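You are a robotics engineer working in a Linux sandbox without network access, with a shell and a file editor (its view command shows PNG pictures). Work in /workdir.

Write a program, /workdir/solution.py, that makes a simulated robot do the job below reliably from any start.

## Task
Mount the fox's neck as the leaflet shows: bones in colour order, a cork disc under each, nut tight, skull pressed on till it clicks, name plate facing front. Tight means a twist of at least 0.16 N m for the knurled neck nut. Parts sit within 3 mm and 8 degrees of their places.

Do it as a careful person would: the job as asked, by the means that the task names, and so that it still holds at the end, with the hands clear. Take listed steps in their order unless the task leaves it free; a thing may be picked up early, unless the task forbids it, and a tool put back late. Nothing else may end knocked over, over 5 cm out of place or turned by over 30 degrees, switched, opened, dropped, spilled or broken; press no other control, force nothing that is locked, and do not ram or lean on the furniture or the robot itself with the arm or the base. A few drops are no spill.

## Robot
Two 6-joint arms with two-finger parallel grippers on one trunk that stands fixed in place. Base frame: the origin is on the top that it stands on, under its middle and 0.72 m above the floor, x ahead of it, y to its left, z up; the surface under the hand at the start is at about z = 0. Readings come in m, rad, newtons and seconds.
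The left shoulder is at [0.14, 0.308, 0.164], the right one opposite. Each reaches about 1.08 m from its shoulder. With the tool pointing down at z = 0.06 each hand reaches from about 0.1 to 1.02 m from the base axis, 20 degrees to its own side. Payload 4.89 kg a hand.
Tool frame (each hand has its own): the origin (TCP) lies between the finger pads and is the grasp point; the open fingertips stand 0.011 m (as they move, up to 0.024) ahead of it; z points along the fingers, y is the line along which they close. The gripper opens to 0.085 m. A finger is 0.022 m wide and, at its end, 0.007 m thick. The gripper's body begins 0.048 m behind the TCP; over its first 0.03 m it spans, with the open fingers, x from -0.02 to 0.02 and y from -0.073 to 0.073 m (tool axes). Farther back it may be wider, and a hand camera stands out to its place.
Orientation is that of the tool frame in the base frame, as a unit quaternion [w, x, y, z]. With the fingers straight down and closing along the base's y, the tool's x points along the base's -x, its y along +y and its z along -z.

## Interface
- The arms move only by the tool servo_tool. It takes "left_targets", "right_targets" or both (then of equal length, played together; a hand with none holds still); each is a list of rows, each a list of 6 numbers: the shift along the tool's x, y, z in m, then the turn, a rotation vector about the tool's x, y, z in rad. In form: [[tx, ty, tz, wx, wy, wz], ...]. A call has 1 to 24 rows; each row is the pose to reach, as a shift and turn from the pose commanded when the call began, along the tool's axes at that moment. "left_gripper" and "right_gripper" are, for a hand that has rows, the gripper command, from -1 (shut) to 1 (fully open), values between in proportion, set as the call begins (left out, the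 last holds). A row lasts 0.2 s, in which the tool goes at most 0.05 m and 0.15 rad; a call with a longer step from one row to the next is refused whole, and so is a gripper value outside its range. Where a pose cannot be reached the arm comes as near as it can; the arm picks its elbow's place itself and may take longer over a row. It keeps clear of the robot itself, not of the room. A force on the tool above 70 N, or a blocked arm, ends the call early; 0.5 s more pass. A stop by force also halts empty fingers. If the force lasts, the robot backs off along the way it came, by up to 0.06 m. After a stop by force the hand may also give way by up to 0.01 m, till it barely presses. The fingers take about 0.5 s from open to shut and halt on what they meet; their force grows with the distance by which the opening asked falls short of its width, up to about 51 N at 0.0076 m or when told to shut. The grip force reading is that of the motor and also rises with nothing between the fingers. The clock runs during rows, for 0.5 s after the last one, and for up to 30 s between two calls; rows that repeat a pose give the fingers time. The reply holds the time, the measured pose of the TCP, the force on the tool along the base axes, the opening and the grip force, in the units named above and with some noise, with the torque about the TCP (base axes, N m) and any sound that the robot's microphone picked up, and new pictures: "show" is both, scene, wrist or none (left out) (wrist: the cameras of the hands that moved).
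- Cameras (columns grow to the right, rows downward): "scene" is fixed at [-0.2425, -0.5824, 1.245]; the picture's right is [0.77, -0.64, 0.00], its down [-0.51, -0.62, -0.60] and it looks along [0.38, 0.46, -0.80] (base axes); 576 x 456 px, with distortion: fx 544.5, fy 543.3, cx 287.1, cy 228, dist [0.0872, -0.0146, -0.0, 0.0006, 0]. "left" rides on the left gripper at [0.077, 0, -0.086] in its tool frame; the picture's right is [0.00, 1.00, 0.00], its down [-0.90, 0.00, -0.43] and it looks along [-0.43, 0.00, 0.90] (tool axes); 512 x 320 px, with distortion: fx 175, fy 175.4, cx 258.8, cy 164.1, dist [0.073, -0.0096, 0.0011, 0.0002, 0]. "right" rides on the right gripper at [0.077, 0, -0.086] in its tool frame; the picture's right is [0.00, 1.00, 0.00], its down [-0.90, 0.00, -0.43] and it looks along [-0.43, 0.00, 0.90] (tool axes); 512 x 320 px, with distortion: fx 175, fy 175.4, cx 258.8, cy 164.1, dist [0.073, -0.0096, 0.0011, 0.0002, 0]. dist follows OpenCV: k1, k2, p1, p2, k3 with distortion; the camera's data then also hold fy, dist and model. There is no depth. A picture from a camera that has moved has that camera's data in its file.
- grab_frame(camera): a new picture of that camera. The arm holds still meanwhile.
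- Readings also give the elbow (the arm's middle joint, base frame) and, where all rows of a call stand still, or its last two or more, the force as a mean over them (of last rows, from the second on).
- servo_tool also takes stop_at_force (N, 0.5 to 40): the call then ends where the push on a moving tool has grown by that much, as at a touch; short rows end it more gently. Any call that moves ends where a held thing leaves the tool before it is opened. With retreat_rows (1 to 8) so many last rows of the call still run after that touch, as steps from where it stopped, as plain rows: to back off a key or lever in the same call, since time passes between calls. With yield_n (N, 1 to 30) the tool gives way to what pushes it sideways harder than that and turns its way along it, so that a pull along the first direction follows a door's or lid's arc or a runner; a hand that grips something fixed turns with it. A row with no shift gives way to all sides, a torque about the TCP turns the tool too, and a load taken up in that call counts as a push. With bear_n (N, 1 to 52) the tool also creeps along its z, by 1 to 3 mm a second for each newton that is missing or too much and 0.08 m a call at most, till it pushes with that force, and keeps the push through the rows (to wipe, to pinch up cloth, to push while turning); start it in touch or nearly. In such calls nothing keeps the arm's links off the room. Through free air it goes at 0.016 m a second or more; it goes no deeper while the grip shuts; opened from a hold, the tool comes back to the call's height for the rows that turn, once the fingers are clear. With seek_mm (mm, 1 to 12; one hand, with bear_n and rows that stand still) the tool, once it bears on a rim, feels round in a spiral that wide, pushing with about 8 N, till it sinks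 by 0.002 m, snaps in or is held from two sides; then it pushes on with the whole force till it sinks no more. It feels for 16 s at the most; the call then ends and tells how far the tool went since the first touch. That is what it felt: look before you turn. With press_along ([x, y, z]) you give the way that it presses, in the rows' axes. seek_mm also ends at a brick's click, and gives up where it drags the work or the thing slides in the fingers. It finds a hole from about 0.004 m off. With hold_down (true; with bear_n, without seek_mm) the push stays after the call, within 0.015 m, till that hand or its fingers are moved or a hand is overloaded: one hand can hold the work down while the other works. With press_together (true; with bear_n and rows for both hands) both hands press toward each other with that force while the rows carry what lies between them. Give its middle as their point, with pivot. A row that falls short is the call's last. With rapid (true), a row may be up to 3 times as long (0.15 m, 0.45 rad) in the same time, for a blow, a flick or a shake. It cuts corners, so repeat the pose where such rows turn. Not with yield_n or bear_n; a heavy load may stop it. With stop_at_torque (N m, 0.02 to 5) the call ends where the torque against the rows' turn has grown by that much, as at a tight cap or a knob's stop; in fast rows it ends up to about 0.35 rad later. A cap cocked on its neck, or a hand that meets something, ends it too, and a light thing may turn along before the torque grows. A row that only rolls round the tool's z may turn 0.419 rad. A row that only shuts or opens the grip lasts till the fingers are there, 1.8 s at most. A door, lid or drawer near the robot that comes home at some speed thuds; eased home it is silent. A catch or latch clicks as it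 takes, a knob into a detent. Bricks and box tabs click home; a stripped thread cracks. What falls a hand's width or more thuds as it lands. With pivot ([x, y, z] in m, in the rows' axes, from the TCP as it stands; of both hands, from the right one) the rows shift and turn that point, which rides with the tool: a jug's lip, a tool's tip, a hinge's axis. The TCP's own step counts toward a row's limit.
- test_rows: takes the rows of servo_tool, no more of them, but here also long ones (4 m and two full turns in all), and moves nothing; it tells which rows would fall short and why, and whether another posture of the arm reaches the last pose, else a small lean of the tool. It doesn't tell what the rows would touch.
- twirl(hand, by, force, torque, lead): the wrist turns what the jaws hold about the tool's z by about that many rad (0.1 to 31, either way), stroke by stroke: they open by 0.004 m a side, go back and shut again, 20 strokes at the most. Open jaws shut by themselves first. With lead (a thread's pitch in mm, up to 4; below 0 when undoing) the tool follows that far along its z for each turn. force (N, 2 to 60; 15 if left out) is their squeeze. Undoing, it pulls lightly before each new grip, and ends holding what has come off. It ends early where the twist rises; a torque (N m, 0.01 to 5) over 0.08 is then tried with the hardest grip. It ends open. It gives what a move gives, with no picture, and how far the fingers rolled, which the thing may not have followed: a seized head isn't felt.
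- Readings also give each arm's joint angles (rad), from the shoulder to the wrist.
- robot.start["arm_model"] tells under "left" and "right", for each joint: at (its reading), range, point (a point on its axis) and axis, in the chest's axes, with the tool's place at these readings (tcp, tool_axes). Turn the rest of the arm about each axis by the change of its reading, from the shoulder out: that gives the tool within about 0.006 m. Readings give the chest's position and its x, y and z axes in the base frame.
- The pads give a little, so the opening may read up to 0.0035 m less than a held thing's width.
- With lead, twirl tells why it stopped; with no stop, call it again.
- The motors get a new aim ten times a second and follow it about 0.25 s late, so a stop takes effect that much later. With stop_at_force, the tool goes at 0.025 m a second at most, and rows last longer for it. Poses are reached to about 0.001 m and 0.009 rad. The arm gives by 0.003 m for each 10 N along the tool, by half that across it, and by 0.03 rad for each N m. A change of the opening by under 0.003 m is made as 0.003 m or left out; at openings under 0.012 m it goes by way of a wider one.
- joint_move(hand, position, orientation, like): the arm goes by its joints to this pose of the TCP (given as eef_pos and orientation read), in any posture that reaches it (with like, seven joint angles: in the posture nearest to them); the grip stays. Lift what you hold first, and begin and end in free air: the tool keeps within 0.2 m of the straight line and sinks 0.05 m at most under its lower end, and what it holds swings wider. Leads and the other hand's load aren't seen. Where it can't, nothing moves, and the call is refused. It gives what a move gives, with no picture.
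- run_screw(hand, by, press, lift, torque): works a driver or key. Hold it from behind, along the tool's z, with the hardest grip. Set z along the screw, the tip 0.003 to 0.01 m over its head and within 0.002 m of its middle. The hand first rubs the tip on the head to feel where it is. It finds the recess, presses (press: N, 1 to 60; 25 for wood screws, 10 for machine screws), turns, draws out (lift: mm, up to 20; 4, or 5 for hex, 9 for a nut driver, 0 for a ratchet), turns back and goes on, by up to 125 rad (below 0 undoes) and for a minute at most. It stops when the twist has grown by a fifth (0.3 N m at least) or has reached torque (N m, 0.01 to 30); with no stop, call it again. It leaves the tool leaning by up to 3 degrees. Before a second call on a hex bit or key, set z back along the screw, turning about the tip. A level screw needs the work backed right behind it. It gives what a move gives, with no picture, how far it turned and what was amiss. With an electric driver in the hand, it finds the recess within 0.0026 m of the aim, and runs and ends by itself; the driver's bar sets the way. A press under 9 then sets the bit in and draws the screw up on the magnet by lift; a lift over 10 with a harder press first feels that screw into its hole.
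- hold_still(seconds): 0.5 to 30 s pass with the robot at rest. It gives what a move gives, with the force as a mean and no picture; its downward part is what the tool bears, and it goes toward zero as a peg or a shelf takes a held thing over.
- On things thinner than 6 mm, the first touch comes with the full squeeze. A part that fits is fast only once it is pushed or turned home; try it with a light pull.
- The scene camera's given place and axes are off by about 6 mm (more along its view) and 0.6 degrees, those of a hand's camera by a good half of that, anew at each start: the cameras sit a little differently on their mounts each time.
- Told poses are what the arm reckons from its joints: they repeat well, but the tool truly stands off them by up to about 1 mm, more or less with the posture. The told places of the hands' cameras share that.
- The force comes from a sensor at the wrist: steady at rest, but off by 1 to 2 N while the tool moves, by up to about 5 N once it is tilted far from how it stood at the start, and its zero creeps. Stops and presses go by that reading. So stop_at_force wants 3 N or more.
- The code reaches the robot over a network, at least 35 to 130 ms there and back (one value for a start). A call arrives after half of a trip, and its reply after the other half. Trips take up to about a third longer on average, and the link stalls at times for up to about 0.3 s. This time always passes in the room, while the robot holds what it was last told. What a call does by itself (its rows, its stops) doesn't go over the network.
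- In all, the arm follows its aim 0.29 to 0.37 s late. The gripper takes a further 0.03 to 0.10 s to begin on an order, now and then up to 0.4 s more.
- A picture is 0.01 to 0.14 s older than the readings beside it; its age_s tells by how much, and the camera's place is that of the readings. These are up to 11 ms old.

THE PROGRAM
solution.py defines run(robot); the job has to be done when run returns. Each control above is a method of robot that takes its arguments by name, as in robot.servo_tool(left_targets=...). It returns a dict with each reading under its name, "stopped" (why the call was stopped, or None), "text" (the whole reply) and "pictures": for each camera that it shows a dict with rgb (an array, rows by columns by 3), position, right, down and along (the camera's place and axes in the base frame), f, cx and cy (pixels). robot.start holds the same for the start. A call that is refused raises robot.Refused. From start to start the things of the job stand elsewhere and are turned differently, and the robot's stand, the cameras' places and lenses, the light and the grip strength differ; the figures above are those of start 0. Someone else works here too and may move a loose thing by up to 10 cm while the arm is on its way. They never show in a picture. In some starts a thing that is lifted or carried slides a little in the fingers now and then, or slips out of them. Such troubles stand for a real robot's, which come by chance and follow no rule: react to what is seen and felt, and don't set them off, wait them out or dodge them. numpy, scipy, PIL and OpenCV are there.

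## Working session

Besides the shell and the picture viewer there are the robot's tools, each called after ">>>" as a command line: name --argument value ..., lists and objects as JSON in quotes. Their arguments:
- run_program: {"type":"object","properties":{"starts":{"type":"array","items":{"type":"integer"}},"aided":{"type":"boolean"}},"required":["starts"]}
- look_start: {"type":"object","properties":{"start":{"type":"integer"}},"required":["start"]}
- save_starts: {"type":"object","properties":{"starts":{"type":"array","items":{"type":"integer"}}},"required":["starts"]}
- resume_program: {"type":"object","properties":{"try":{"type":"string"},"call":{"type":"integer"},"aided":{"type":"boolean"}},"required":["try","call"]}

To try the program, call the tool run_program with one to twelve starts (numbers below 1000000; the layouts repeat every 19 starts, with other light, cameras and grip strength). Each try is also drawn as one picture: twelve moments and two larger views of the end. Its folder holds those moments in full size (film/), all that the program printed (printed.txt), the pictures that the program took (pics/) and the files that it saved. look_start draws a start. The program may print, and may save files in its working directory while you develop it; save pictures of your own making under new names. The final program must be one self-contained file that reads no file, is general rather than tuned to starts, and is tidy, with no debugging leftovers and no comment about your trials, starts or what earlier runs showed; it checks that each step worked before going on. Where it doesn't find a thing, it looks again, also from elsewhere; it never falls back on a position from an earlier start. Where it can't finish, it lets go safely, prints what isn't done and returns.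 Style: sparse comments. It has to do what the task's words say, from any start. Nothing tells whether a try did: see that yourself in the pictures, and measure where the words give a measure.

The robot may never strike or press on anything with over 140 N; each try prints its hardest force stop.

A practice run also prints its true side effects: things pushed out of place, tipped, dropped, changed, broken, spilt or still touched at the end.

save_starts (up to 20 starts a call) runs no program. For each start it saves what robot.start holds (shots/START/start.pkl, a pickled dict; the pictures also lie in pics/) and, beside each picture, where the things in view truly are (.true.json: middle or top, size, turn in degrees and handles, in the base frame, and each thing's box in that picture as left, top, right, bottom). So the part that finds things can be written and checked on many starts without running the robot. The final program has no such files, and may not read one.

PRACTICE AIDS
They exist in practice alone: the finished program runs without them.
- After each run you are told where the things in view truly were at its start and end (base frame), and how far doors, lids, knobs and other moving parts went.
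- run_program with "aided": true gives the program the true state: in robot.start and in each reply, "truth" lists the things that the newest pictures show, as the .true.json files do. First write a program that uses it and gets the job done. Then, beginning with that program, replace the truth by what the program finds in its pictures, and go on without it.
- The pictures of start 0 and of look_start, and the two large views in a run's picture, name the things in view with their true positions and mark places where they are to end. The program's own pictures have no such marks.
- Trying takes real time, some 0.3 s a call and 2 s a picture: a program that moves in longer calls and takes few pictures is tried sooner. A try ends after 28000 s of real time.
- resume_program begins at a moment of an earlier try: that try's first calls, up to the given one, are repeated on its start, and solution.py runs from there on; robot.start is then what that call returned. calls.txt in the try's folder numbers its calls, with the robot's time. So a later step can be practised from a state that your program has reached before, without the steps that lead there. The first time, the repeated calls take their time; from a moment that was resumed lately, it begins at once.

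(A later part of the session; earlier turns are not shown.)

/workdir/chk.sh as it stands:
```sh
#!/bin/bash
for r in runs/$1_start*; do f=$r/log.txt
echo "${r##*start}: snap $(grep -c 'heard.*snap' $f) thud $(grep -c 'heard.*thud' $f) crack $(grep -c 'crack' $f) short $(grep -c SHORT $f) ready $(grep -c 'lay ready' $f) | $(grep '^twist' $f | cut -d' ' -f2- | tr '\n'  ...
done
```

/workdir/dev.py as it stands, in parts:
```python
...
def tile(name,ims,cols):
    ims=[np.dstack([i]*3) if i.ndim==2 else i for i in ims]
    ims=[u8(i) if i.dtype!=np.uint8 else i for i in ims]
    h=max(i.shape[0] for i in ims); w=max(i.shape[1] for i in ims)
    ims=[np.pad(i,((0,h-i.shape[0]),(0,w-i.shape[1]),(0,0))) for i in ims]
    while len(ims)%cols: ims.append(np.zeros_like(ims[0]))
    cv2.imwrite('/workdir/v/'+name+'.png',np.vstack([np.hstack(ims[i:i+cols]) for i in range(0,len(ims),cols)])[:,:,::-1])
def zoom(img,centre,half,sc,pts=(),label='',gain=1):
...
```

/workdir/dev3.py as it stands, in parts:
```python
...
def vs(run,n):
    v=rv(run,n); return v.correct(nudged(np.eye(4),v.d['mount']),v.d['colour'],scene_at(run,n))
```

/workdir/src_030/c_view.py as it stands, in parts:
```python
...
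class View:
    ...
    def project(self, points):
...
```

>>> run_program --starts '[43,44,45,46,47,48,49,50,51,52,53,54]'

```text
start 43: the program ran to its end; ended at 1339 s after 567 calls; force stops 0; side effects: none; picture: runs/030_start43/film.png
truly, at the start (base frame, m): slate plinth middle [0.29, 0.11, 0.126], turned -90.0 degrees; wooden collar middle [0.43, 0.299, 0.018], turned -73.0 degrees; cork disc middle [0.22, 0.275, 0.02], turned -90.0 degrees; purple neck bone middle [0.371, -0.417, 0.018], turned -76.0 degrees; cork disc middle [0.22, 0.335, 0.02], turned -90.0 degrees; blue neck bone middle [0.291, -0.308, 0.018], turned -90.0 degrees; cork disc middle [0.22, 0.395, 0.02], turned -90.0 degrees; teal neck bone middle [0.443, -0.305, 0.018], turned -90.0 degrees; cork disc middle [0.28, 0.275, 0.02], turned -90.0 degrees; green neck bone middle [0.215, -0.303, 0.018], turned -90.0 degrees; cork disc middle [0.28, 0.335, 0.02], turned -90.0 degrees; yellow neck bone middle [0.385, -0.305, 0.018], turned 86.0 degrees; cork disc middle [0.28, 0.395, 0.02], turned -90.0 degrees; orange neck bone middle [0.215, -0.389, 0.018], turned -90.0 degrees; cork disc middle [0.34, 0.275, 0.02], turned -90.0 degrees; red neck bone middle [0.215, -0.206, 0.018], turned -90.0 degrees
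truly, at the end (base frame, m): slate plinth middle [0.29, 0.11, 0.126], turned -90.0 degrees; blue neck bone middle [0.301, 0.061, 0.084], turned -90.0 degrees; teal neck bone middle [0.301, 0.065, 0.105], turned -90.0 degrees; green neck bone middle [0.3, 0.067, 0.126], turned -90.0 degrees; yellow neck bone middle [0.301, 0.068, 0.147], turned -90.0 degrees; orange neck bone middle [0.3, 0.069, 0.167], turned -90.0 degrees; red neck bone middle [0.301, 0.064, 0.188], turned -90.0 degrees; pink neck bone middle [0.301, 0.072, 0.209], turned -91.0 degrees; fox name plate middle [0.246, 0.11, 0.039], turned -90.0 degrees; knurled neck nut middle [0.3, 0.08, 0.226], turned 30.0 degrees; vixen skull middle [0.301, 0.127, 0.255], turned -90.0 degrees; blue duster middle [0.594, -0.447, 0.02], its own corners [[0.572, -0.443, 0.001], [0.545, -0.52, 0.005], [0.686, -0.473, 0.001], [0.594, -0.355, 0.005]], 26% lying open
purple bone: the plinth is not where it stood
Done.

start 44: the program ran to its end; ended at 1171 s after 504 calls; force stops 0; side effects: none; picture: runs/030_start44/film.png
truly, at the start (base frame, m): slate plinth middle [0.29, 0.11, 0.126], turned -90.0 degrees; wooden collar middle [0.415, 0.084, 0.018], turned 4.0 degrees; cork disc middle [0.22, 0.275, 0.02], turned -90.0 degrees; purple neck bone middle [0.367, -0.401, 0.018], turned -90.0 degrees; cork disc middle [0.22, 0.335, 0.02], turned -90.0 degrees; blue neck bone middle [0.31, -0.293, 0.018], turned -93.0 degrees; cork disc middle [0.22, 0.395, 0.02], turned -90.0 degrees; teal neck bone middle [0.443, -0.305, 0.018], turned -90.0 degrees; cork disc middle [0.28, 0.275, 0.02], turned -90.0 degrees; green neck bone middle [0.215, -0.303, 0.018], turned -90.0 degrees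; cork disc middle [0.28, 0.335, 0.02], turned -90.0 degrees; yellow neck bone middle [0.367, -0.302, 0.018], turned -90.0 degrees; cork disc middle [0.28, 0.395, 0.02], turned -90.0 degrees; orange neck bone middle [0.215, -0.389, 0.018], turned -90.0 degrees; cork disc middle [0.34, 0.275, 0.02], turned -90.0 degrees; red neck bone middle [0.215, -0.206, 0.018], turned -90.0 degrees
truly, at the end (base frame, m): slate plinth middle [0.29, 0.11, 0.126], turned -90.0 degrees; wooden collar middle [0.3, 0.08, 0.042], turned 117.0 degrees; purple neck bone middle [0.3, 0.057, 0.063], turned -90.0 degrees; blue neck bone middle [0.3, 0.061, 0.084], turned -91.0 degrees; teal neck bone middle [0.301, 0.064, 0.105], turned -90.0 degrees; green neck bone middle [0.3, 0.067, 0.126], turned -90.0 degrees; yellow neck bone middle [0.3, 0.068, 0.147], turned -90.0 degrees; orange neck bone middle [0.3, 0.068, 0.167], turned -90.0 degrees; red neck bone middle [0.3, 0.064, 0.188], turned -90.0 degrees; pink neck bone middle [0.3, 0.072, 0.209], turned -90.0 degrees; fox name plate middle [0.246, 0.11, 0.039], turned -90.0 degrees; vixen skull middle [0.3, 0.127, 0.255], turned -90.0 degrees; blue duster middle [0.594, -0.447, 0.02], its own corners [[0.572, -0.443, 0.001], [0.545, -0.52, 0.005], [0.686, -0.473, 0.001], [0.594, -0.355, 0.005]], 26% lying open
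Done.

start 45: the program ran to its end; ended at 1279 s after 548 calls; force stops 0; side effects: none; picture: runs/030_start45/film.png
truly, at the start (base frame, m): slate plinth middle [0.29, 0.11, 0.126], turned -90.0 degrees; wooden collar middle [0.393, 0.328, 0.018], turned 103.0 degrees; cork disc middle [0.22, 0.275, 0.02], turned -90.0 degrees; purple neck bone middle [0.367, -0.401, 0.018], turned -90.0 degrees; cork disc middle [0.22, 0.335, 0.02], turned -90.0 degrees; blue neck bone middle [0.291, -0.308, 0.018], turned -90.0 degrees; cork disc middle [0.22, 0.395, 0.02], turned -90.0 degrees; teal neck bone middle [0.443, -0.305, 0.018], turned -90.0 degrees; cork disc middle [0.28, 0.275, 0.02], turned -90.0 degrees; cork disc middle [0.28, 0.335, 0.02], turned -90.0 degrees; yellow neck bone middle [0.367, -0.302, 0.018], turned -90.0 degrees; cork disc middle [0.28, 0.395, 0.02], turned -90.0 degrees; cork disc middle [0.34, 0.275, 0.02], turned -90.0 degrees; cork disc middle [0.34, 0.335, 0.02], turned -90.0 degrees; pink neck bone middle [0.291, -0.386, 0.018], turned -90.0 degrees; knurled neck nut middle [0.44, 0.0, 0.016], turned -90.0 degrees
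truly, at the end (base frame, m): slate plinth middle [0.29, 0.109, 0.126], turned -90.0 degrees; wooden collar middle [0.301, 0.079, 0.042], turned 92.0 degrees; cork disc middle [0.3, 0.08, 0.199], turned -39.0 degrees; purple neck bone middle [0.3, 0.057, 0.063], turned -90.0 degrees; cork disc middle [0.299, 0.08, 0.178], turned -42.0 degrees; blue neck bone middle [0.301, 0.061, 0.084], turned -89.0 degrees; cork disc middle [0.3, 0.079, 0.157], turned -40.0 degrees; teal neck bone middle [0.3, 0.064, 0.105], turned -90.0 degrees; cork disc middle [0.3, 0.079, 0.136], turned -41.0 degrees; green neck bone middle [0.3, 0.066, 0.126], turned -90.0 degrees; cork disc middle [0.3, 0.079, 0.115], turned -43.0 degrees; yellow neck bone middle [0.3, 0.067, 0.147], turned -90.0 degrees; cork disc middle [0.3, 0.079, 0.095], turned -54.0 degrees; orange neck bone middle [0.3, 0.068, 0.167], turned -90.0 degrees; cork disc middle [0.3, 0.079, 0.074], turned -54.0 degrees; red neck bone middle [0.3, 0.064, 0.188], turned -90.0 degrees
blue bone: it slipped out of the fingers
skull: it slipped out of the fingers
Done.

start 46: the program ran to its end; ended at 1195 s after 513 calls; force stops 0; side effects: none; picture: runs/030_start46/film.png
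truly, at the start (base frame, m): slate plinth middle [0.29, 0.11, 0.126], turned -90.0 degrees; wooden collar middle [0.425, 0.326, 0.018], turned 5.0 degrees; cork disc middle [0.22, 0.275, 0.02], turned -90.0 degrees; purple neck bone middle [0.367, -0.401, 0.018], turned -90.0 degrees; blue neck bone middle [0.291, -0.308, 0.018], turned -90.0 degrees; teal neck bone middle [0.443, -0.305, 0.018], turned -90.0 degrees; cork disc middle [0.28, 0.275, 0.02], turned -90.0 degrees; green neck bone middle [0.215, -0.303, 0.018], turned -90.0 degrees; cork disc middle [0.28, 0.335, 0.02], turned -90.0 degrees; yellow neck bone middle [0.376, -0.292, 0.018], turned 135.0 degrees; cork disc middle [0.28, 0.395, 0.02], turned -90.0 degrees; orange neck bone middle [0.215, -0.389, 0.018], turned -90.0 degrees; cork disc middle [0.34, 0.275, 0.02], turned -90.0 degrees; red neck bone middle [0.215, -0.206, 0.018], turned -90.0 degrees; cork disc middle [0.34, 0.335, 0.02], turned -90.0 degrees; pink neck bone middle [0.291, -0.386, 0.018], turned -90.0 degrees
truly, at the end (base frame, m): slate plinth middle [0.29, 0.11, 0.126], turned -90.0 degrees; wooden collar middle [0.301, 0.08, 0.042], turned -3.0 degrees; cork disc middle [0.3, 0.079, 0.199], turned -54.0 degrees; purple neck bone middle [0.3, 0.057, 0.063], turned -90.0 degrees; cork disc middle [0.3, 0.079, 0.178], turned 80.0 degrees; blue neck bone middle [0.301, 0.061, 0.084], turned -89.0 degrees; cork disc middle [0.3, 0.08, 0.157], turned -39.0 degrees; teal neck bone middle [0.301, 0.064, 0.105], turned -89.0 degrees; cork disc middle [0.3, 0.079, 0.136], turned -39.0 degrees; green neck bone middle [0.3, 0.067, 0.126], turned -90.0 degrees; cork disc middle [0.3, 0.079, 0.115], turned -39.0 degrees; yellow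 neck bone middle [0.3, 0.068, 0.147], turned -90.0 degrees; orange neck bone middle [0.3, 0.069, 0.167], turned -90.0 degrees; red neck bone middle [0.3, 0.064, 0.188], turned -90.0 degrees; pink neck bone middle [0.3, 0.072, 0.209], turned -90.0 degrees; fox name plate middle [0.247, 0.11, 0.039], turned -90.0 degrees
Done.

start 47: the program ran to its end; ended at 1125 s after 492 calls; force stops 0; side effects: none; picture: runs/030_start47/film.png
truly, at the start (base frame, m): slate plinth middle [0.29, 0.11, 0.126], turned -90.0 degrees; wooden collar middle [0.395, 0.298, 0.018], turned -26.0 degrees; cork disc middle [0.22, 0.275, 0.02], turned -90.0 degrees; purple neck bone middle [0.367, -0.401, 0.018], turned -90.0 degrees; cork disc middle [0.22, 0.335, 0.02], turned -90.0 degrees; blue neck bone middle [0.291, -0.308, 0.018], turned -90.0 degrees; cork disc middle [0.22, 0.395, 0.02], turned -90.0 degrees; teal neck bone middle [0.443, -0.305, 0.018], turned -90.0 degrees; cork disc middle [0.28, 0.275, 0.02], turned -90.0 degrees; green neck bone middle [0.215, -0.303, 0.018], turned -90.0 degrees; cork disc middle [0.28, 0.335, 0.02], turned -90.0 degrees; yellow neck bone middle [0.367, -0.302, 0.018], turned -90.0 degrees; cork disc middle [0.28, 0.395, 0.02], turned -90.0 degrees; orange neck bone middle [0.215, -0.389, 0.018], turned -90.0 degrees; cork disc middle [0.34, 0.275, 0.02], turned -90.0 degrees; red neck bone middle [0.215, -0.206, 0.018], turned -90.0 degrees
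truly, at the end (base frame, m): slate plinth middle [0.29, 0.109, 0.126], turned -90.0 degrees; wooden collar middle [0.301, 0.079, 0.042], turned -15.0 degrees; purple neck bone middle [0.301, 0.057, 0.063], turned -89.0 degrees; blue neck bone middle [0.3, 0.061, 0.084], turned -90.0 degrees; teal neck bone middle [0.3, 0.064, 0.105], turned -90.0 degrees; green neck bone middle [0.3, 0.066, 0.126], turned -90.0 degrees; yellow neck bone middle [0.301, 0.067, 0.147], turned -90.0 degrees; orange neck bone middle [0.3, 0.068, 0.167], turned -90.0 degrees; red neck bone middle [0.3, 0.064, 0.188], turned -90.0 degrees; pink neck bone middle [0.3, 0.072, 0.209], turned -90.0 degrees; fox name plate middle [0.247, 0.11, 0.039], turned -90.0 degrees; knurled neck nut middle [0.3, 0.079, 0.226], turned 29.0 degrees; vixen skull middle [0.3, 0.127, 0.255], turned -90.0 degrees; blue duster middle [0.594, -0.447, 0.02], its own corners [[0.572, -0.443, 0.001], [0.545, -0.52, 0.005], [0.686, -0.473, 0.001], [0.594, -0.355, 0.005]], 26% lying open
Done.

start 48: the program ran to its end; ended at 1201 s after 512 calls; force stops 0; side effects: none; picture: runs/030_start48/film.png
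truly, at the start (base frame, m): slate plinth middle [0.29, 0.11, 0.126], turned -90.0 degrees; wooden collar middle [0.372, 0.423, 0.018], turned 65.0 degrees; cork disc middle [0.22, 0.275, 0.02], turned -90.0 degrees; purple neck bone middle [0.367, -0.401, 0.018], turned -90.0 degrees; cork disc middle [0.22, 0.335, 0.02], turned -90.0 degrees; blue neck bone middle [0.291, -0.308, 0.018], turned -90.0 degrees; cork disc middle [0.22, 0.395, 0.02], turned -90.0 degrees; teal neck bone middle [0.443, -0.305, 0.018], turned -90.0 degrees; cork disc middle [0.28, 0.275, 0.02], turned -90.0 degrees; cork disc middle [0.28, 0.335, 0.02], turned -90.0 degrees; yellow neck bone middle [0.367, -0.302, 0.018], turned -90.0 degrees; cork disc middle [0.28, 0.395, 0.02], turned -90.0 degrees; cork disc middle [0.34, 0.275, 0.02], turned -90.0 degrees; cork disc middle [0.34, 0.335, 0.02], turned -90.0 degrees; pink neck bone middle [0.291, -0.386, 0.018], turned -90.0 degrees; knurled neck nut middle [0.44, 0.0, 0.016], turned -90.0 degrees
truly, at the end (base frame, m): slate plinth middle [0.29, 0.11, 0.126], turned -90.0 degrees; wooden collar middle [0.3, 0.08, 0.042], turned 91.0 degrees; cork disc middle [0.3, 0.08, 0.199], turned -42.0 degrees; purple neck bone middle [0.3, 0.057, 0.063], turned -91.0 degrees; cork disc middle [0.3, 0.079, 0.178], turned -40.0 degrees; blue neck bone middle [0.3, 0.061, 0.084], turned -90.0 degrees; cork disc middle [0.3, 0.079, 0.157], turned -39.0 degrees; teal neck bone middle [0.3, 0.065, 0.105], turned -90.0 degrees; cork disc middle [0.3, 0.081, 0.136], turned -39.0 degrees; green neck bone middle [0.3, 0.066, 0.126], turned -90.0 degrees; cork disc middle [0.3, 0.08, 0.115], turned -39.0 degrees; yellow neck bone middle [0.3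, 0.068, 0.147], turned -90.0 degrees; cork disc middle [0.3, 0.081, 0.095], turned -40.0 degrees; orange neck bone middle [0.3, 0.069, 0.167], turned -90.0 degrees; cork disc middle [0.3, 0.08, 0.074], turned -41.0 degrees; red neck bone middle [0.3, 0.064, 0.188], turned -91.0 degrees
Done.

start 49: the program ran to its end; ended at 1238 s after 536 calls; force stops 0; side effects: none; picture: runs/030_start49/film.png
truly, at the start (base frame, m): slate plinth middle [0.29, 0.11, 0.126], turned -90.0 degrees; wooden collar middle [0.397, 0.334, 0.018], turned 73.0 degrees; cork disc middle [0.22, 0.275, 0.02], turned -90.0 degrees; purple neck bone middle [0.367, -0.401, 0.018], turned -90.0 degrees; cork disc middle [0.22, 0.335, 0.02], turned -90.0 degrees; blue neck bone middle [0.291, -0.308, 0.018], turned -90.0 degrees; cork disc middle [0.22, 0.395, 0.02], turned -90.0 degrees; teal neck bone middle [0.46, -0.314, 0.018], turned -70.0 degrees; cork disc middle [0.28, 0.275, 0.02], turned -90.0 degrees; green neck bone middle [0.215, -0.303, 0.018], turned -90.0 degrees; cork disc middle [0.28, 0.335, 0.02], turned -90.0 degrees; yellow neck bone middle [0.357, -0.307, 0.018], turned 157.0 degrees; cork disc middle [0.28, 0.395, 0.02], turned -90.0 degrees; orange neck bone middle [0.215, -0.389, 0.018], turned -90.0 degrees; cork disc middle [0.34, 0.275, 0.02], turned -90.0 degrees; red neck bone middle [0.215, -0.206, 0.018], turned -90.0 degrees
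truly, at the end (base frame, m): slate plinth middle [0.29, 0.11, 0.126], turned -90.0 degrees; wooden collar middle [0.301, 0.08, 0.042], turned 81.0 degrees; purple neck bone middle [0.3, 0.057, 0.063], turned -90.0 degrees; blue neck bone middle [0.3, 0.062, 0.084], turned -89.0 degrees; teal neck bone middle [0.3, 0.065, 0.105], turned -90.0 degrees; green neck bone middle [0.3, 0.067, 0.126], turned -90.0 degrees; yellow neck bone middle [0.301, 0.067, 0.147], turned -89.0 degrees; orange neck bone middle [0.301, 0.069, 0.167], turned -89.0 degrees; red neck bone middle [0.3, 0.064, 0.188], turned -90.0 degrees; pink neck bone middle [0.301, 0.072, 0.209], turned -90.0 degrees; fox name plate middle [0.246, 0.11, 0.039], turned -90.0 degrees; vixen skull middle [0.3, 0.127, 0.255], turned -89.0 degrees; blue duster middle [0.594, -0.447, 0.02], its own corners [[0.572, -0.443, 0.001], [0.545, -0.52, 0.005], [0.686, -0.473, 0.001], [0.594, -0.355, 0.005]], 26% lying open
Done.

start 50: the program ran to its end; ended at 1211 s after 526 calls; force stops 0; side effects: none; picture: runs/030_start50/film.png
truly, at the start (base frame, m): slate plinth middle [0.29, 0.11, 0.126], turned -90.0 degrees; wooden collar middle [0.413, 0.412, 0.018], turned -28.0 degrees; cork disc middle [0.22, 0.275, 0.02], turned -90.0 degrees; purple neck bone middle [0.367, -0.401, 0.018], turned -90.0 degrees; blue neck bone middle [0.291, -0.308, 0.018], turned -90.0 degrees; teal neck bone middle [0.443, -0.305, 0.018], turned -90.0 degrees; cork disc middle [0.28, 0.275, 0.02], turned -90.0 degrees; green neck bone middle [0.215, -0.303, 0.018], turned -90.0 degrees; cork disc middle [0.28, 0.335, 0.02], turned -90.0 degrees; yellow neck bone middle [0.367, -0.302,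 0.018], turned -90.0 degrees; cork disc middle [0.28, 0.395, 0.02], turned -90.0 degrees; orange neck bone middle [0.215, -0.389, 0.018], turned -90.0 degrees; cork disc middle [0.34, 0.275, 0.02], turned -90.0 degrees; red neck bone middle [0.215, -0.206, 0.018], turned -90.0 degrees; cork disc middle [0.34, 0.335, 0.02], turned -90.0 degrees; pink neck bone middle [0.291, -0.386, 0.018], turned -90.0 degrees
truly, at the end (base frame, m): slate plinth middle [0.29, 0.11, 0.126], turned -90.0 degrees; wooden collar middle [0.299, 0.08, 0.042], turned -36.0 degrees; purple neck bone middle [0.3, 0.057, 0.063], turned -90.0 degrees; blue neck bone middle [0.301, 0.061, 0.084], turned -89.0 degrees; teal neck bone middle [0.3, 0.065, 0.105], turned -90.0 degrees; green neck bone middle [0.3, 0.067, 0.126], turned -89.0 degrees; yellow neck bone middle [0.3, 0.068, 0.147], turned -90.0 degrees; orange neck bone middle [0.3, 0.069, 0.167], turned -91.0 degrees; red neck bone middle [0.3, 0.064, 0.188], turned -90.0 degrees; pink neck bone middle [0.3, 0.072, 0.209], turned -90.0 degrees; fox name plate middle [0.246, 0.11, 0.039], turned -90.0 degrees; knurled neck nut middle [0.3, 0.08, 0.226], turned -83.0 degrees; vixen skull middle [0.3, 0.127, 0.255], turned -90.0 degrees; blue duster middle [0.594, -0.447, 0.02], its own corners [[0.572, -0.443, 0.001], [0.545, -0.52, 0.005], [0.686, -0.473, 0.001], [0.594, -0.355, 0.005]], 26% lying open
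Done.

start 51: the program ran to its end; ended at 1210 s after 543 calls; force stops 0; side effects: none; picture: runs/030_start51/film.png
truly, at the start (base frame, m): slate plinth middle [0.29, 0.11, 0.126], turned -90.0 degrees; wooden collar middle [0.333, 0.4, 0.018], turned -108.0 degrees; cork disc middle [0.22, 0.275, 0.02], turned -90.0 degrees; purple neck bone middle [0.367, -0.401, 0.018], turned -90.0 degrees; cork disc middle [0.22, 0.335, 0.02], turned -90.0 degrees; blue neck bone middle [0.291, -0.308, 0.018], turned -90.0 degrees; cork disc middle [0.22, 0.395, 0.02], turned -90.0 degrees; teal neck bone middle [0.443, -0.305, 0.018], turned -90.0 degrees; cork disc middle [0.28, 0.275, 0.02], turned -90.0 degrees; green neck bone middle [0.215, -0.303, 0.018], turned -90.0 degrees; cork disc middle [0.28, 0.335, 0.02], turned -90.0 degrees; yellow neck bone middle [0.373, -0.312, 0.018], turned -10.0 degrees; cork disc middle [0.28, 0.395, 0.02], turned -90.0 degrees; orange neck bone middle [0.215, -0.389, 0.018], turned -90.0 degrees; cork disc middle [0.34, 0.275, 0.02], turned -90.0 degrees; red neck bone middle [0.215, -0.206, 0.018], turned -90.0 degrees
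truly, at the end (base frame, m): slate plinth middle [0.29, 0.109, 0.126], turned -90.0 degrees; wooden collar middle [0.3, 0.079, 0.042], turned -85.0 degrees; purple neck bone middle [0.301, 0.056, 0.063], turned -89.0 degrees; blue neck bone middle [0.301, 0.061, 0.084], turned -89.0 degrees; teal neck bone middle [0.301, 0.064, 0.105], turned -90.0 degrees; green neck bone middle [0.3, 0.066, 0.126], turned -90.0 degrees; yellow neck bone middle [0.301, 0.067, 0.147], turned -90.0 degrees; orange neck bone middle [0.301, 0.068, 0.167], turned -90.0 degrees; red neck bone middle [0.301, 0.064, 0.188], turned -90.0 degrees; pink neck bone middle [0.3, 0.072, 0.209], turned -90.0 degrees; fox name plate middle [0.247, 0.11, 0.039], turned -90.0 degrees; vixen skull middle [0.3, 0.127, 0.255], turned -90.0 degrees; blue duster middle [0.594, -0.447, 0.02], its own corners [[0.572, -0.443, 0.001], [0.545, -0.52, 0.005], [0.686, -0.473, 0.001], [0.594, -0.355, 0.005]], 26% lying open
Done.

start 52: the program ran to its end; ended at 1104 s after 413 calls; force stops 0; side effects: none; picture: runs/030_start52/film.png
truly, at the start (base frame, m): slate plinth middle [0.29, 0.11, 0.126], turned -90.0 degrees; wooden collar middle [0.366, 0.418, 0.018], turned 175.0 degrees; purple neck bone middle [0.367, -0.401, 0.018], turned -90.0 degrees; cork disc middle [0.22, 0.335, 0.02], turned -90.0 degrees; blue neck bone middle [0.291, -0.308, 0.018], turned -90.0 degrees; cork disc middle [0.22, 0.395, 0.02], turned -90.0 degrees; teal neck bone middle [0.468, -0.294, 0.018], turned 53.0 degrees; cork disc middle [0.28, 0.275, 0.02], turned -90.0 degrees; green neck bone middle [0.215, -0.303, 0.018], turned -90.0 degrees; cork disc middle [0.28, 0.335, 0.02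], turned -90.0 degrees; yellow neck bone middle [0.363, -0.298, 0.018], turned 107.0 degrees; cork disc middle [0.28, 0.395, 0.02], turned -90.0 degrees; orange neck bone middle [0.215, -0.389, 0.018], turned -90.0 degrees; cork disc middle [0.34, 0.275, 0.02], turned -90.0 degrees; red neck bone middle [0.215, -0.206, 0.018], turned -90.0 degrees; cork disc middle [0.34, 0.335, 0.02], turned -90.0 degrees
truly, at the end (base frame, m): slate plinth middle [0.29, 0.11, 0.126], turned -90.0 degrees; wooden collar middle [0.301, 0.08, 0.042], turned -160.0 degrees; cork disc middle [0.22, 0.275, 0.02], turned -90.0 degrees; purple neck bone middle [0.367, -0.401, 0.018], turned -90.0 degrees; cork disc middle [0.22, 0.335, 0.02], turned -90.0 degrees; blue neck bone middle [0.291, -0.308, 0.018], turned -90.0 degrees; cork disc middle [0.22, 0.395, 0.02], turned -90.0 degrees; teal neck bone middle [0.468, -0.294, 0.018], turned 53.0 degrees; cork disc middle [0.28, 0.275, 0.02], turned -90.0 degrees; green neck bone middle [0.215, -0.303, 0.018], turned -90.0 degrees; cork disc middle [0.28, 0.335, 0.02], turned -90.0 degrees; yellow neck bone middle [0.363, -0.298, 0.018], turned 107.0 degrees; cork disc middle [0.28, 0.395, 0.02], turned -90.0 degrees; orange neck bone middle [0.215, -0.389, 0.018], turned -90.0 degrees; cork disc middle [0.34, 0.275, 0.02], turned -90.0 degrees; red neck bone middle [0.215, -0.206, 0.018], turned -90.0 degrees
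name plate: it slipped out of the fingers
name plate: it slipped out of the fingers
name plate: the name plate did not sit in the fingers as it should
name plate: the name plate lies where no hand gets at it
name plate: the name plate was not found
name plate: the name plate lies where no hand gets at it
name plate: the name plate was not found
Not done: name plate, cork disc, purple bone, cork disc, blue bone, cork disc, teal bone, cork disc, green bone, cork disc, yellow bone, cork disc, orange bone, cork disc, red bone, cork disc, pink bone, nut, skull

start 53: the program ran to its end; ended at 1447 s after 630 calls; force stops 0; side effects: none; picture: runs/030_start53/film.png
truly, at the start (base frame, m): slate plinth middle [0.29, 0.11, 0.126], turned -90.0 degrees; wooden collar middle [0.424, 0.323, 0.018], turned -112.0 degrees; cork disc middle [0.22, 0.275, 0.02], turned -90.0 degrees; purple neck bone middle [0.367, -0.401, 0.018], turned -90.0 degrees; cork disc middle [0.22, 0.335, 0.02], turned -90.0 degrees; blue neck bone middle [0.291, -0.308, 0.018], turned -90.0 degrees; cork disc middle [0.22, 0.395, 0.02], turned -90.0 degrees; teal neck bone middle [0.443, -0.305, 0.018], turned -90.0 degrees; cork disc middle [0.28, 0.275, 0.02], turned -90.0 degrees; green neck bone middle [0.215, -0.303, 0.018], turned -90.0 degrees; cork disc middle [0.28, 0.335, 0.02], turned -90.0 degrees; yellow neck bone middle [0.37, -0.29, 0.018], turned 165.0 degrees; cork disc middle [0.28, 0.395, 0.02], turned -90.0 degrees; orange neck bone middle [0.215, -0.389, 0.018], turned -90.0 degrees; cork disc middle [0.34, 0.275, 0.02], turned -90.0 degrees; red neck bone middle [0.21, -0.182, 0.018], turned -179.0 degrees
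truly, at the end (base frame, m): slate plinth middle [0.29, 0.11, 0.126], turned -90.0 degrees; wooden collar middle [0.3, 0.08, 0.042], turned -121.0 degrees; purple neck bone middle [0.3, 0.057, 0.063], turned -90.0 degrees; cork disc middle [0.3, 0.08, 0.178], turned -41.0 degrees; blue neck bone middle [0.3, 0.062, 0.084], turned -90.0 degrees; cork disc middle [0.3, 0.079, 0.157], turned -41.0 degrees; teal neck bone middle [0.301, 0.064, 0.105], turned -90.0 degrees; cork disc middle [0.301, 0.08, 0.136], turned -40.0 degrees; green neck bone middle [0.3, 0.066, 0.126], turned -90.0 degrees; yellow neck bone middle [0.3, 0.068, 0.147], turned -90.0 degrees; orange neck bone middle [0.3, 0.068, 0.167], turned -91.0 degrees; cork disc middle [0.3, 0.08, 0.074], turned -108.0 degrees; red neck bone middle [0.3, 0.064, 0.188], turned -90.0 degrees; fox name plate middle [0.246, 0.11, 0.039], turned -90.0 degrees; vixen skull middle [0.3, 0.127, 0.255], turned -90.0 degrees; blue duster middle [0.594, -0.447, 0.02], its own corners [[0.572, -0.443, 0.001], [0.545, -0.52, 0.005], [0.686, -0.473, 0.001], [0.594, -0.355, 0.005]], 26% lying open
cork disc: it slipped out of the fingers
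nut: it slipped out of the fingers
skull: it slipped out of the fingers
Done.

start 54: the program ran to its end; ended at 1162 s after 497 calls; force stops 0; side effects: none; picture: runs/030_start54/film.png
truly, at the start (base frame, m): slate plinth middle [0.29, 0.11, 0.126], turned -90.0 degrees; wooden collar middle [0.412, 0.407, 0.018], turned -119.0 degrees; cork disc middle [0.22, 0.275, 0.02], turned -90.0 degrees; purple neck bone middle [0.367, -0.401, 0.018], turned -90.0 degrees; cork disc middle [0.22, 0.335, 0.02], turned -90.0 degrees; blue neck bone middle [0.291, -0.308, 0.018], turned -90.0 degrees; cork disc middle [0.22, 0.395, 0.02], turned -90.0 degrees; teal neck bone middle [0.443, -0.305, 0.018], turned -90.0 degrees; cork disc middle [0.28, 0.275, 0.02], turned -90.0 degrees; green neck bone middle [0.215, -0.303, 0.018], turned -90.0 degrees; cork disc middle [0.28, 0.335, 0.02], turned -90.0 degrees; yellow neck bone middle [0.367, -0.302, 0.018], turned -90.0 degrees; cork disc middle [0.28, 0.395, 0.02], turned -90.0 degrees; orange neck bone middle [0.215, -0.389, 0.018], turned -90.0 degrees; cork disc middle [0.34, 0.275, 0.02], turned -90.0 degrees; red neck bone middle [0.215, -0.206, 0.018], turned -90.0 degrees
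truly, at the end (base frame, m): slate plinth middle [0.29, 0.11, 0.126], turned -90.0 degrees; wooden collar middle [0.301, 0.08, 0.042], turned -125.0 degrees; purple neck bone middle [0.301, 0.057, 0.063], turned -90.0 degrees; blue neck bone middle [0.301, 0.061, 0.084], turned -90.0 degrees; teal neck bone middle [0.301, 0.065, 0.105], turned -90.0 degrees; green neck bone middle [0.3, 0.066, 0.126], turned -90.0 degrees; yellow neck bone middle [0.3, 0.067, 0.147], turned -90.0 degrees; orange neck bone middle [0.3, 0.069, 0.167], turned -90.0 degrees; red neck bone middle [0.301, 0.064, 0.188], turned -90.0 degrees; pink neck bone middle [0.3, 0.072, 0.209], turned -91.0 degrees; fox name plate middle [0.246, 0.11, 0.039], turned -91.0 degrees; knurled neck nut middle [0.3, 0.08, 0.226], turned -84.0 degrees; vixen skull middle [0.3, 0.127, 0.255], turned -90.0 degrees; blue duster middle [0.594, -0.447, 0.02], its own corners [[0.572, -0.443, 0.001], [0.545, -0.52, 0.005], [0.686, -0.473, 0.001], [0.594, -0.355, 0.005]], 26% lying open
Done.
```

```bash
cd /workdir && ./chk.sh 030 | cut -c1-260; grep -v '^ *[0-9.]* [lr] ' runs/030_start52/log.txt | grep -v 'settle' | sed -n '/STEP 1/,$p' | cut -c1-170 | tr '\n' '~' | sed -e 's/~   view//g' | tr '~' '\n' | head -70
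```

```text
43: snap 1 thud 0 crack 0 short 0 ready 0 | -0.030>-0.060>-0.080>-0.030>-0.040>0.190> -0.3 -0.1 | click T 26. | the plinth is not where it stood ;
44: snap 1 thud 0 crack 0 short 0 ready 0 | -0.020>-0.030>0.170>0.140>0.090>0.080>0.230> 0.5 -0.5 | click T 35.4 | 
45: snap 1 thud 0 crack 0 short 0 ready 0 | 0.000>-0.010>-0.010>-0.010>0.250> -0.3 -0.4 | click T 43.8 | it slipped out of the fingers ;
46: snap 1 thud 0 crack 0 short 0 ready 0 | -0.040>-0.060>0.150>0.120>0.060>0.050>0.020>0.170>0.130>0.100>0.180>0.170>0.130>0.220> -0.1 -0.0 | click T 31.2 | 
47: snap 1 thud 0 crack 0 short 0 ready 0 | -0.020>-0.030>-0.040>-0.070>0.170>0.130>0.090>0.070>0.070>0.210> 0.0 | click P 21.2 | 
48: snap 1 thud 0 crack 0 short 0 ready 0 | -0.010>-0.030>-0.040>-0.050>-0.070>0.170>0.130>0.100>0.070>0.050>0.210> -0.8 -0.1 | click T 44.8 | 
49: snap 1 thud 0 crack 0 short 0 ready 1 | 0.000>-0.010>-0.030>-0.040>-0.050>0.180>0.150>0.130>0.090>0.230> -0.1 -0.2 | click T 26.7 | 
50: snap 1 thud 0 crack 0 short 0 ready 0 | 0.010>-0.010>-0.020>-0.020>-0.030>0.180>0.150>0.110>0.110>0.090>0.200> -0.5 0.1 | click T 41.1 | 
51: snap 1 thud 0 crack 0 short 0 ready 1 | -0.010>-0.020>0.180> -0.0 -0.7 | click T 41.9 | 
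52: snap 0 thud 1 crack 0 short 0 ready 3 |  | click  | it slipped out of the fingers ;the name plate did not sit in the fingers ;the name plate lies where no hand gets at ;the name plate was not found ;
53: snap 1 thud 0 crack 0 short 0 ready 3 | 0.000>0.000>0.010>0.180>0.230> -0.8 0.2 | click T 39. | it slipped out of the fingers ;
54: snap 1 thud 0 crack 0 short 0 ready 0 | 0.000>-0.020>-0.030>-0.040>-0.060>0.050>0.020>0.210> -0.3 -0.5 | click T 44.4 | 
STEP 1 name plate v014 v015
slot [245.5 110.2  24.1] -0.05498261514555764 0.92 v016 v017 v018
measured closely 0.49
take name plate [191.7 110.4  14. ] [ 0.   0.  89.9] yaw -1.57 tilt 0.00
TROUBLE it slipped out of the fingers 
STEP 1 name plate v019 v020 v021
identify name plate [(0.4, 0), (0.49, 0), (0.4, 90), (0.21, 90), (0.24, 90), (0.07, 90), (0.21, 90), (0.2, 90), (0.67, 166), (0.15, 57), (0.2, 89), (0.45, 143), (0.26, 60
found name plate [198.8 109.9  46.2] yaw -90 lean 167 sure 0.67
lay ready name plate left of 73 width 56.2 v022
take name plate [199.3 108.7  46.2] [ 120.5 -120.2  -14.5] yaw 0.00 tilt -0.60
put down name plate [229.8 -59.4  29. ] yaw -87 lean 69 v023 v024
slot [245.5 110.5  24.1] -0.0906540045722538 0.93 v025 v026 v027
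identify name plate [(0.96, 90), (0.96, 90), (0.16, 0), (0.33, 0), (0.3, 0)]
found name plate [198.4 -60.5  11.5] yaw 94 lean 90 sure 0.96
lay ready name plate right of 36 width 56.0 v028
take name plate [199.7 -60.4  11.5] [67.4 72.2 72.2] yaw 0.07 tilt 0.80
put down name plate [460.4  69.9   9. ] yaw 150 lean 0
TROUBLE it slipped out of the fingers 
STEP 1 name plate v029 v030
detour 4 [357.5  -4.3 129.3] v031
identify name plate [(0.33, 90), (0.39, 0), (0.04, 0), (0.41, 90), (0.32, 90), (-0.09, 0), (0.25, 90), (0.22, 179), (0.38, 95), (0.6, 69), (-0.04, 12), (0.23, 98), (-0.02
found name plate [325.1  -0.5  25.6] yaw 99 lean 69 sure 0.60
lay ready name plate right of 50 width 28.5 v032
take name plate [325.2  -2.8  25.6] [ 73.   36.1 101.2] yaw -1.43 tilt 0.80
TROUBLE the name plate did not sit in the fingers as it should 
STEP 1 name plate v033 v034 v035
identify name plate [(-0.01, 0), (0.39, 90), (-0.01, 0), (-0.08, 0), (0.39, 180), (0.31, 90), (0.13, 0), (0.32, 0), (-0.12, 3), (0.23, 9)] v036 v037 v038 v039
leads [(0.49, array([355.3,  -0.7,  11.5])), (0.42, array([354.7, 153.3,   9. ])), (0.39, array([ 126.3, -391.2,    0. ])), (0.38, array([353.,  69.,   9.])), (0.36, arra v040 v041 v042
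identify name plate [(-0.02, 180), (-0.13, 0), (0.35, 90), (0.24, 179), (0.29, 90), (0.13, 90), (0.07, 0), (0.31, 0), (-0.15, 173), (0.04, 0), (0.32, 165)]
detour 3 [366.6 173.7  99.9] v043 v044 v045
identify name plate [(0.1, 0), (0.12, 0), (0.15, 0), (0.28, 90), (0.18, 90), (0.19, 90), (0.24, 90), (0.19, 90), (0.14, 84), (0.23, 128)] v046 v047 v048
identify name plate [(0.21, 90), (0.23, 90), (0.11, 0), (-0.04, 0), (0.2, 0), (0.19, 90), (0.1, 5)] v049 v050 v051 v052
leads [(0.57, array([245.9, 111.9,  33. ])), (0.45, array([347. ,  -4.4,  35.5])), (0.43, array([343.6,  28. ,  11.5])), (0.43, array([354.6, 185.4,   9. ])), (0.4, array v053 v054 v055
identify name plate [(0.12, 0), (0.24, 90), (0.08, 90), (-0.05, 180), (0.07, 90), (-0.16, 0), (-0.2, 0), (-0.35, 0), (0.11, 3), (0.48, 41), (0.1, 32), (-0.29, 6)]
found name plate [249.8 120.6  21.4] yaw 109 lean 41 sure 0.48
TROUBLE the name plate lies where no hand gets at it 
STEP 1 name plate v056 v057 v058
identify name plate [(0.27, 180), (0.28, 90), (0.09, 180), (0.16, 90), (0.15, 90), (0.13, 180), (-0.12, 180), (-0.09, 180), (0.14, 157), (-0.11, 168), (0.13, 151), (-0.22 v059 v060 v061 v062
leads [(0.4, array([ 364.9, -289.9,    9. ])), (0.38, array([349. ,  -2.9,  33. ])), (0.36, array([253.3, 123.4,  11.5])), (0.35, array([353.2, 174. ,   9. ])), (0.34, ar v063 v064 v065
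identify name plate [] v066 v067 v068
identify name plate [(0.09, 0), (-0.04, 0), (0.44, 90), (0.21, 179), (0.31, 0), (0.35, 90), (0.4, 90), (0.41, 0), (-0.01, 3), (0.05, 174), (0.25, 3), (0.64, 65)] v069 v070 v071
identify name plate [(0.15, 179), (-0.17, 180), (0.05, 90), (-0.15, 180), (-0.07, 90), (-0.1, 0), (0.06, 0), (0.03, 0), (0.03, 177), (-0.21, 172), (-0.14, 3), (-0.34, 5), v072 v073 v074 v075
leads [(0.6, array([245.4, 109.5,  33. ])), (0.52, array([351.6,   1.5,  11.5])), (0.44, array([354.4, 172.7,   9. ])), (0.35, array([346.7,  -4.2,  35.5])), (0.35, array v076 v077 v078
identify name plate [(0.14, 0), (-0.17, 0), (0.11, 90), (0.23, 90), (0.18, 90), (-0.35, 0), (0.11, 3), (0.14, 42), (-0.13, 97)] v079 v080 v081
identify name plate [(0.12, 0), (-0.13, 0), (0.28, 180), (0.14, 90), (0.3, 0), (0.08, 0), (0.34, 90), (0.27, 90), (0.04, 5), (-0.17, 171), (0.3, 163), (0.05, 10)]
detour 3 [366.3 193.1  99.9] v082 v083 v084
identify name plate [(0.16, 0), (0.11, 0), (0.26, 90), (0.26, 90), (0.19, 90), (0.19, 90), (0.25, 90), (0.21, 90), (0.06, 4), (0.08, 2), (0.11, 98), (0.1, 97)]
TROUBLE the name plate was not found 
STEP 1 name plate v085 v086 v087 v088
leads [(0.39, array([356.1,  36.7,  33. ])), (0.38, array([354.7,  80. ,   9. ])), (0.38, array([355.7,  83.2,  33. ])), (0.37, array([352.8,  46.4,   9. ])), (0.37, arra v089 v090 v091
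identify name plate [(-0.05, 0), (0.19, 0), (0.57, 90), (0.48, 90), (0.25, 90), (0.27, 0), (0.38, 90), (0.45, 0), (0.19, 3), (0.52, 90), (0.65, 64), (-0.02, 7), (0.14, 58 v092 v093 v094
identify name plate [(0.14, 0), (0.38, 0), (0.41, 0), (0.29, 90), (0.2, 0), (0.26, 90), (0.27, 90), (0.25, 90), (0.46, 3), (0.46, 3), (-0.01, 8), (0.25, 58)]
found name plate [352.3  99.2   7. ] yaw 90 lean 4 sure 0.46
TROUBLE the name plate lies where no hand gets at it 
STEP 1 name plate v095 v096 v097
identify name plate [(0.4, 0), (0.13, 0), (0.12, 0), (0.41, 0), (0.13, 0), (0.41, 0), (0.27, 90), (0.28, 90), (0.07, 7), (0.09, 1), (0.29, 15), (0.29, 81)] v098 v099 v100 v101
leads [(0.46, array([355.4, 137.3,  33. ])), (0.44, array([110.2, 396.6,   2.5])), (0.38, array([352.6,  62.5,   9. ])), (0.38, array([355.2, 104.4,  33. ])), (0.33, arra v102 v103 v104
identify name plate [(-0.05, 0), (0.08, 0), (0.1, 0), (0.1, 0), (0.18, 90), (0.21, 90), (0.16, 90), (0.19, 90), (0.15, 93), (0.15, 71), (0.11, 86)] v105 v106 v107
identify name plate [(-0.01, 0), (0.19, 90), (0.23, 90), (0.15, 90), (0.14, 95), (0.16, 84), (0.09, 84)] v108 v109 v110
identify name plate [(0.41, 0), (0.14, 0), (0.4, 0), (0.15, 0), (0.26, 90), (0.28, 90), (0.38, 0), (0.24, 90), (0.15, 20), (0.07, 12), (0.24, 55)] v111 v112 v113 v114
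leads [(0.42, array([245.7, 109.1,  33. ])), (0.36, array([351.7,   1.5,  11.5])), (0.36, array([200. ,  85.2,  35.5])), (0.34, array([361.3,  58.9,  33. ])), (0.34, arra v115 v116 v117
identify name plate [(0.26, 0), (-0.05, 179), (0.15, 0), (0.14, 90), (-0.16, 0), (0.29, 90), (0.29, 180), (-0.35, 0), (0.13, 2), (0.15, 35)] v118 v119 v120
identify name plate [(0.0, 0), (0.11, 0), (0.28, 179), (0.12, 90), (-0.13, 0), (0.08, 0), (0.24, 0), (0.38, 90), (0.02, 2), (0.05, 174), (0.12, 89), (-0.14, 173), (0.05, 
detour 3 [214.5  85.2 115.5] v121 v122 v123
identify name plate [(0.16, 90), (0.13, 179), (-0.21, 0), (-0.11, 180), (0.25, 179), (-0.32, 179), (-0.05, 90), (0.39, 90), (0.07, 17), (-0.13, 179), (0.06, 133)]
TROUBLE the name plate was not found 
```

```bash
cd /workdir && cat dev.py | head -60; cat dev3.py t8.py | head -80; grep -h '^plinth' runs/030*/log.txt | awk '{print $2,$3}' | sort -n | head -8; echo; grep -h '^plinth' runs/030*/log.txt | awk '{print $3,$2}' | sort -nr | head -8
```

```text
import glob,pickle,os
def source(): return ''.join(open(f).read() for f in sorted(glob.glob('/workdir/src/*.py')))
exec(compile(source(),'src','exec'))
np.set_printoptions(precision=2,suppress=True,linewidth=200)
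RUNS={s:f'/workdir/runs/012_start{s}' for s in (0,2,4,6,7,9,14)}; RUNS[8]='/workdir/runs/011_start8'
def load(s,name):
    f=(RUNS[s] if s in RUNS else s)+'/'+name+'.pkl'
    return pickle.load(open(f,'rb')) if os.path.exists(f) else None
def u8(im): return np.clip(im*255,0,255).astype(np.uint8)
def tile(name,ims,cols):
    ims=[np.dstack([i]*3) if i.ndim==2 else i for i in ims]
    ims=[u8(i) if i.dtype!=np.uint8 else i for i in ims]
    h=max(i.shape[0] for i in ims); w=max(i.shape[1] for i in ims)
    ims=[np.pad(i,((0,h-i.shape[0]),(0,w-i.shape[1]),(0,0))) for i in ims]
    while len(ims)%cols: ims.append(np.zeros_like(ims[0]))
    cv2.imwrite('/workdir/v/'+name+'.png',np.vstack([np.hstack(ims[i:i+cols]) for i in range(0,len(ims),cols)])[:,:,::-1])
def zoom(img,centre,half,sc,pts=(),label='',gain=1):
    hx,hy=(half,half) if np.isscalar(half) else half
    M=np.array([[sc,0,(hx-centre[0])*sc],[0,sc,(hy-centre[1])*sc]],float)
    im=u8(cv2.warpAffine(img,M,(int(2*hx*sc),int(2*hy*sc)),flags=cv2.INTER_CUBIC)*gain)
    if im.ndim==2: im=np.dstack([im]*3)
    im=np.ascontiguousarray(im)
    for k,p in enumerate(pts):
        for q in np.array(p).reshape(-1,2)@M[:,:2].T+M[:,2]:
            if abs(q).max()<1e4: cv2.circle(im,(int(q[0]*16),int(q[1]*16)),12,[(0,255,255),(255,255,0),(255,0,255),(255,255,255)][k%4],-1,cv2.LINE_AA,4)
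    cv2.putText(im,label,(3,12),0,0.42,(255,255,0),1)
    return im
from dev import *
def rv(run,n):
    d=pickle.load(open(f'/workdir/runs/{run}/v{n:03d}.pkl','rb')); h=d['hand']; l=d['last']
    T=pose(l[h+'_eef_pos'],Rotation.from_quat(np.roll(l[h+'_orientation'],-1)).as_matrix())
    v=View(d['pic'],T,l[h+'_gripper_width']).correct(nudged(np.eye(4),d['mount']),d['colour']); v.d=d; return v
def draw(v,part,T,half=60,sc=4,label='',gain=1.3,more=()):
    pts=[v.project(put(U,outline(v,U,p.solids)[0])) for p,U in [(part,T),*more]]
    return zoom(v.rgb,v.project(put(T,part.points.mean(0))),half,sc,pts,label,gain)
def state(run,n=0):
    d=pickle.load(open(f'/workdir/runs/{run}/state{n:02d}.pkl','rb')); s=Scene(); s.board,s.plinth=d['board'],d['plinth']; s.d=d
    P={p.name:p for p in STEPS}
    for k in ('loose','stands','mounted'): setattr(s,k,[Thing(P[a],T) for a,T in d[k]])
    return s
def rvs(run,n,s,tint=True):
    v=rv(run,n); a=s.d['arms'][v.d['hand']=='right']
    return v.correct(nudged(np.eye(4),a['mount']),a['board_colour'],s if tint else None)
def scene_at(run,n):
    d=pickle.load(open(f'/workdir/runs/{run}/v{n:03d}.pkl','rb'))['scene']; s=Scene(); s.board,s.plinth=d['board'],d['plinth']
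    P={p.name:p for p in STEPS}
    for k in ('loose','stands','mounted','misses'): setattr(s,k,[Thing(P[a],T,u) for a,T,u in d[k]])
    return s
def vs(run,n):
    v=rv(run,n); return v.correct(nudged(np.eye(4),v.d['mount']),v.d['colour'],scene_at(run,n))
from dev3 import *
import re
def views_before(run,key,k):
    L=open(f'runs/{run}/log.txt').read().split('\n'); out=[]
    for i,l in enumerate(L):
        if l.startswith(key): out.append([int(x[-3:]) for x in L[:i] if x.startswith('   view')][-k:])
    return out
if __name__=='__main__':
  ims=[]
  for run in ('017_start4','017_start6','017_start8','017_start11'):
    ns=views_before(run,'take skull',3)[0]; V=[vs(run,n) for n in ns]; T0=flat(.43,.14,.012,np.pi/2)
    T,sc=refine(V,SKULL,T0,[0.003, 0.003, 0.002, 0.1, 0.1, 0.1], (6, 4, 3, 2, 1.5))
    print(run,T[:3,3]*1e3,np.degrees(rotvec(T0[:3,:3].T@T[:3,:3])),'%.2f'%sc)
    v=V[1]; m=cv2.erode(v.silhouette(T,SKULL.solids[:3])&v.free,np.ones((3,3)))>0
    print('   sat',np.percentile(v.saturation[m],[5,25,50,75,95]),'hue',np.degrees(np.percentile(v.hue[m],[5,25,50,75,95])),'bright',np.percentile(v.rgb.min(2)[m]/v.level,[5,25,50,75,95]))
    ims+=[v.rgb,np.clip(.5+3*v.warmth/(v.rgb.max(2)+.02),0,1)]
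    n=views_before(run,'in hand skull',1)
    if n:
        v=vs(run,n[0][0]); P=v.tool@v.d['in_hand']; T,sc=refine([v],SKULL,P,[0.003, 0.0007, 0.002, 0.02, 0.05, 0.04],(6, 4, 2.5, 1.5, 1.5)); D=inv(P)@T
        print('   in hand',(put(D,SKULL.grip)-SKULL.grip)*1e3,np.degrees(rotvec(D[:3,:3])),'%.2f'%sc)
  for n in (14,16): v=vs('017_start8',n); ims+=[v.rgb,np.clip(.5+3*v.warmth/(v.rgb.max(2)+.02),0,1)]
  tile('c',[cv2.resize(i,None,fx=.75,fy=.75,interpolation=cv2.INTER_AREA) for i in ims],4)
0.21 1.1
0.24 1.9
0.35 2.5
0.37 0.2
0.38 0.5
0.38 1.0
0.41 0.9
0.43 0.8

4.3 0.72
4.2 0.65
3.4 0.60
2.5 0.45
2.5 0.35
2.3 0.44
2.2 0.49
2.1 0.58
```

```bash
cd /workdir && cat > t26.py <<'E'
from t8 import *
run='030_start52'; ims=[]
for n in (19,20,21): 
    v=vs(run,n); ims.append(zoom(v.rgb,v.project(np.array([.2,.11,.025])),50,2.5,(),str(n),1.6))
for n in (29,30,31,32,33,34,35,40,41,42,66,67):
    v=vs(run,n); ims.append(zoom(v.rgb,v.project(np.array([.34,0,.02])),50,2.5,(),str(n),1.6))
tile('c',ims,5)
E
python3 t26.py; awk '/take name plate \[325/{f=1} f{print; if(++k>9) exit}' runs/030_start52/log.txt | cut -c1-150
```

```text
take name plate [325.2  -2.8  25.6] [ 73.   36.1 101.2] yaw -1.43 tilt 0.80
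 299.3 r 3 T [340.6 -13.5  86. ] e [ 0.6 -0.3  0. ] F [1.2 0.  3.9] w 38.9
 301.4 r 7 T [340.  -13.2  58.9] e [-0.2  0.1 -0.1] F [ 1.  -0.2  3.9] w 38.9 4
 303.2 r 6 T [340.3 -13.   50.6] e [ 0.1  0.3 -0.4] F [ 1.1 -0.2  3.8] w 38.9 4
 304.9 r 3 T [340.2 -13.6  52.6] e [-0.  -0.3  1.6] F [ 1.5 -1.6  9.2] w 21.3
 306.4 r 3 T [339.8 -13.6  50.5] e [-0.4 -0.3 -0.5] F [ 1.2 -0.5  3.8] w 39.2
 308.1 r 5 T [345.5 -55.9  92.6] e [-0.9 -0.1 -0.3] F [1.  0.6 3.1] w 39.2
TROUBLE the name plate did not sit in the fingers as it should 
STEP 1 name plate
 311.8 r 13 T [338.5  -4.3 111.3] e [-0.2 -0.4  0.6] F [-0.1 -0.3  0.3] w 85.3
```

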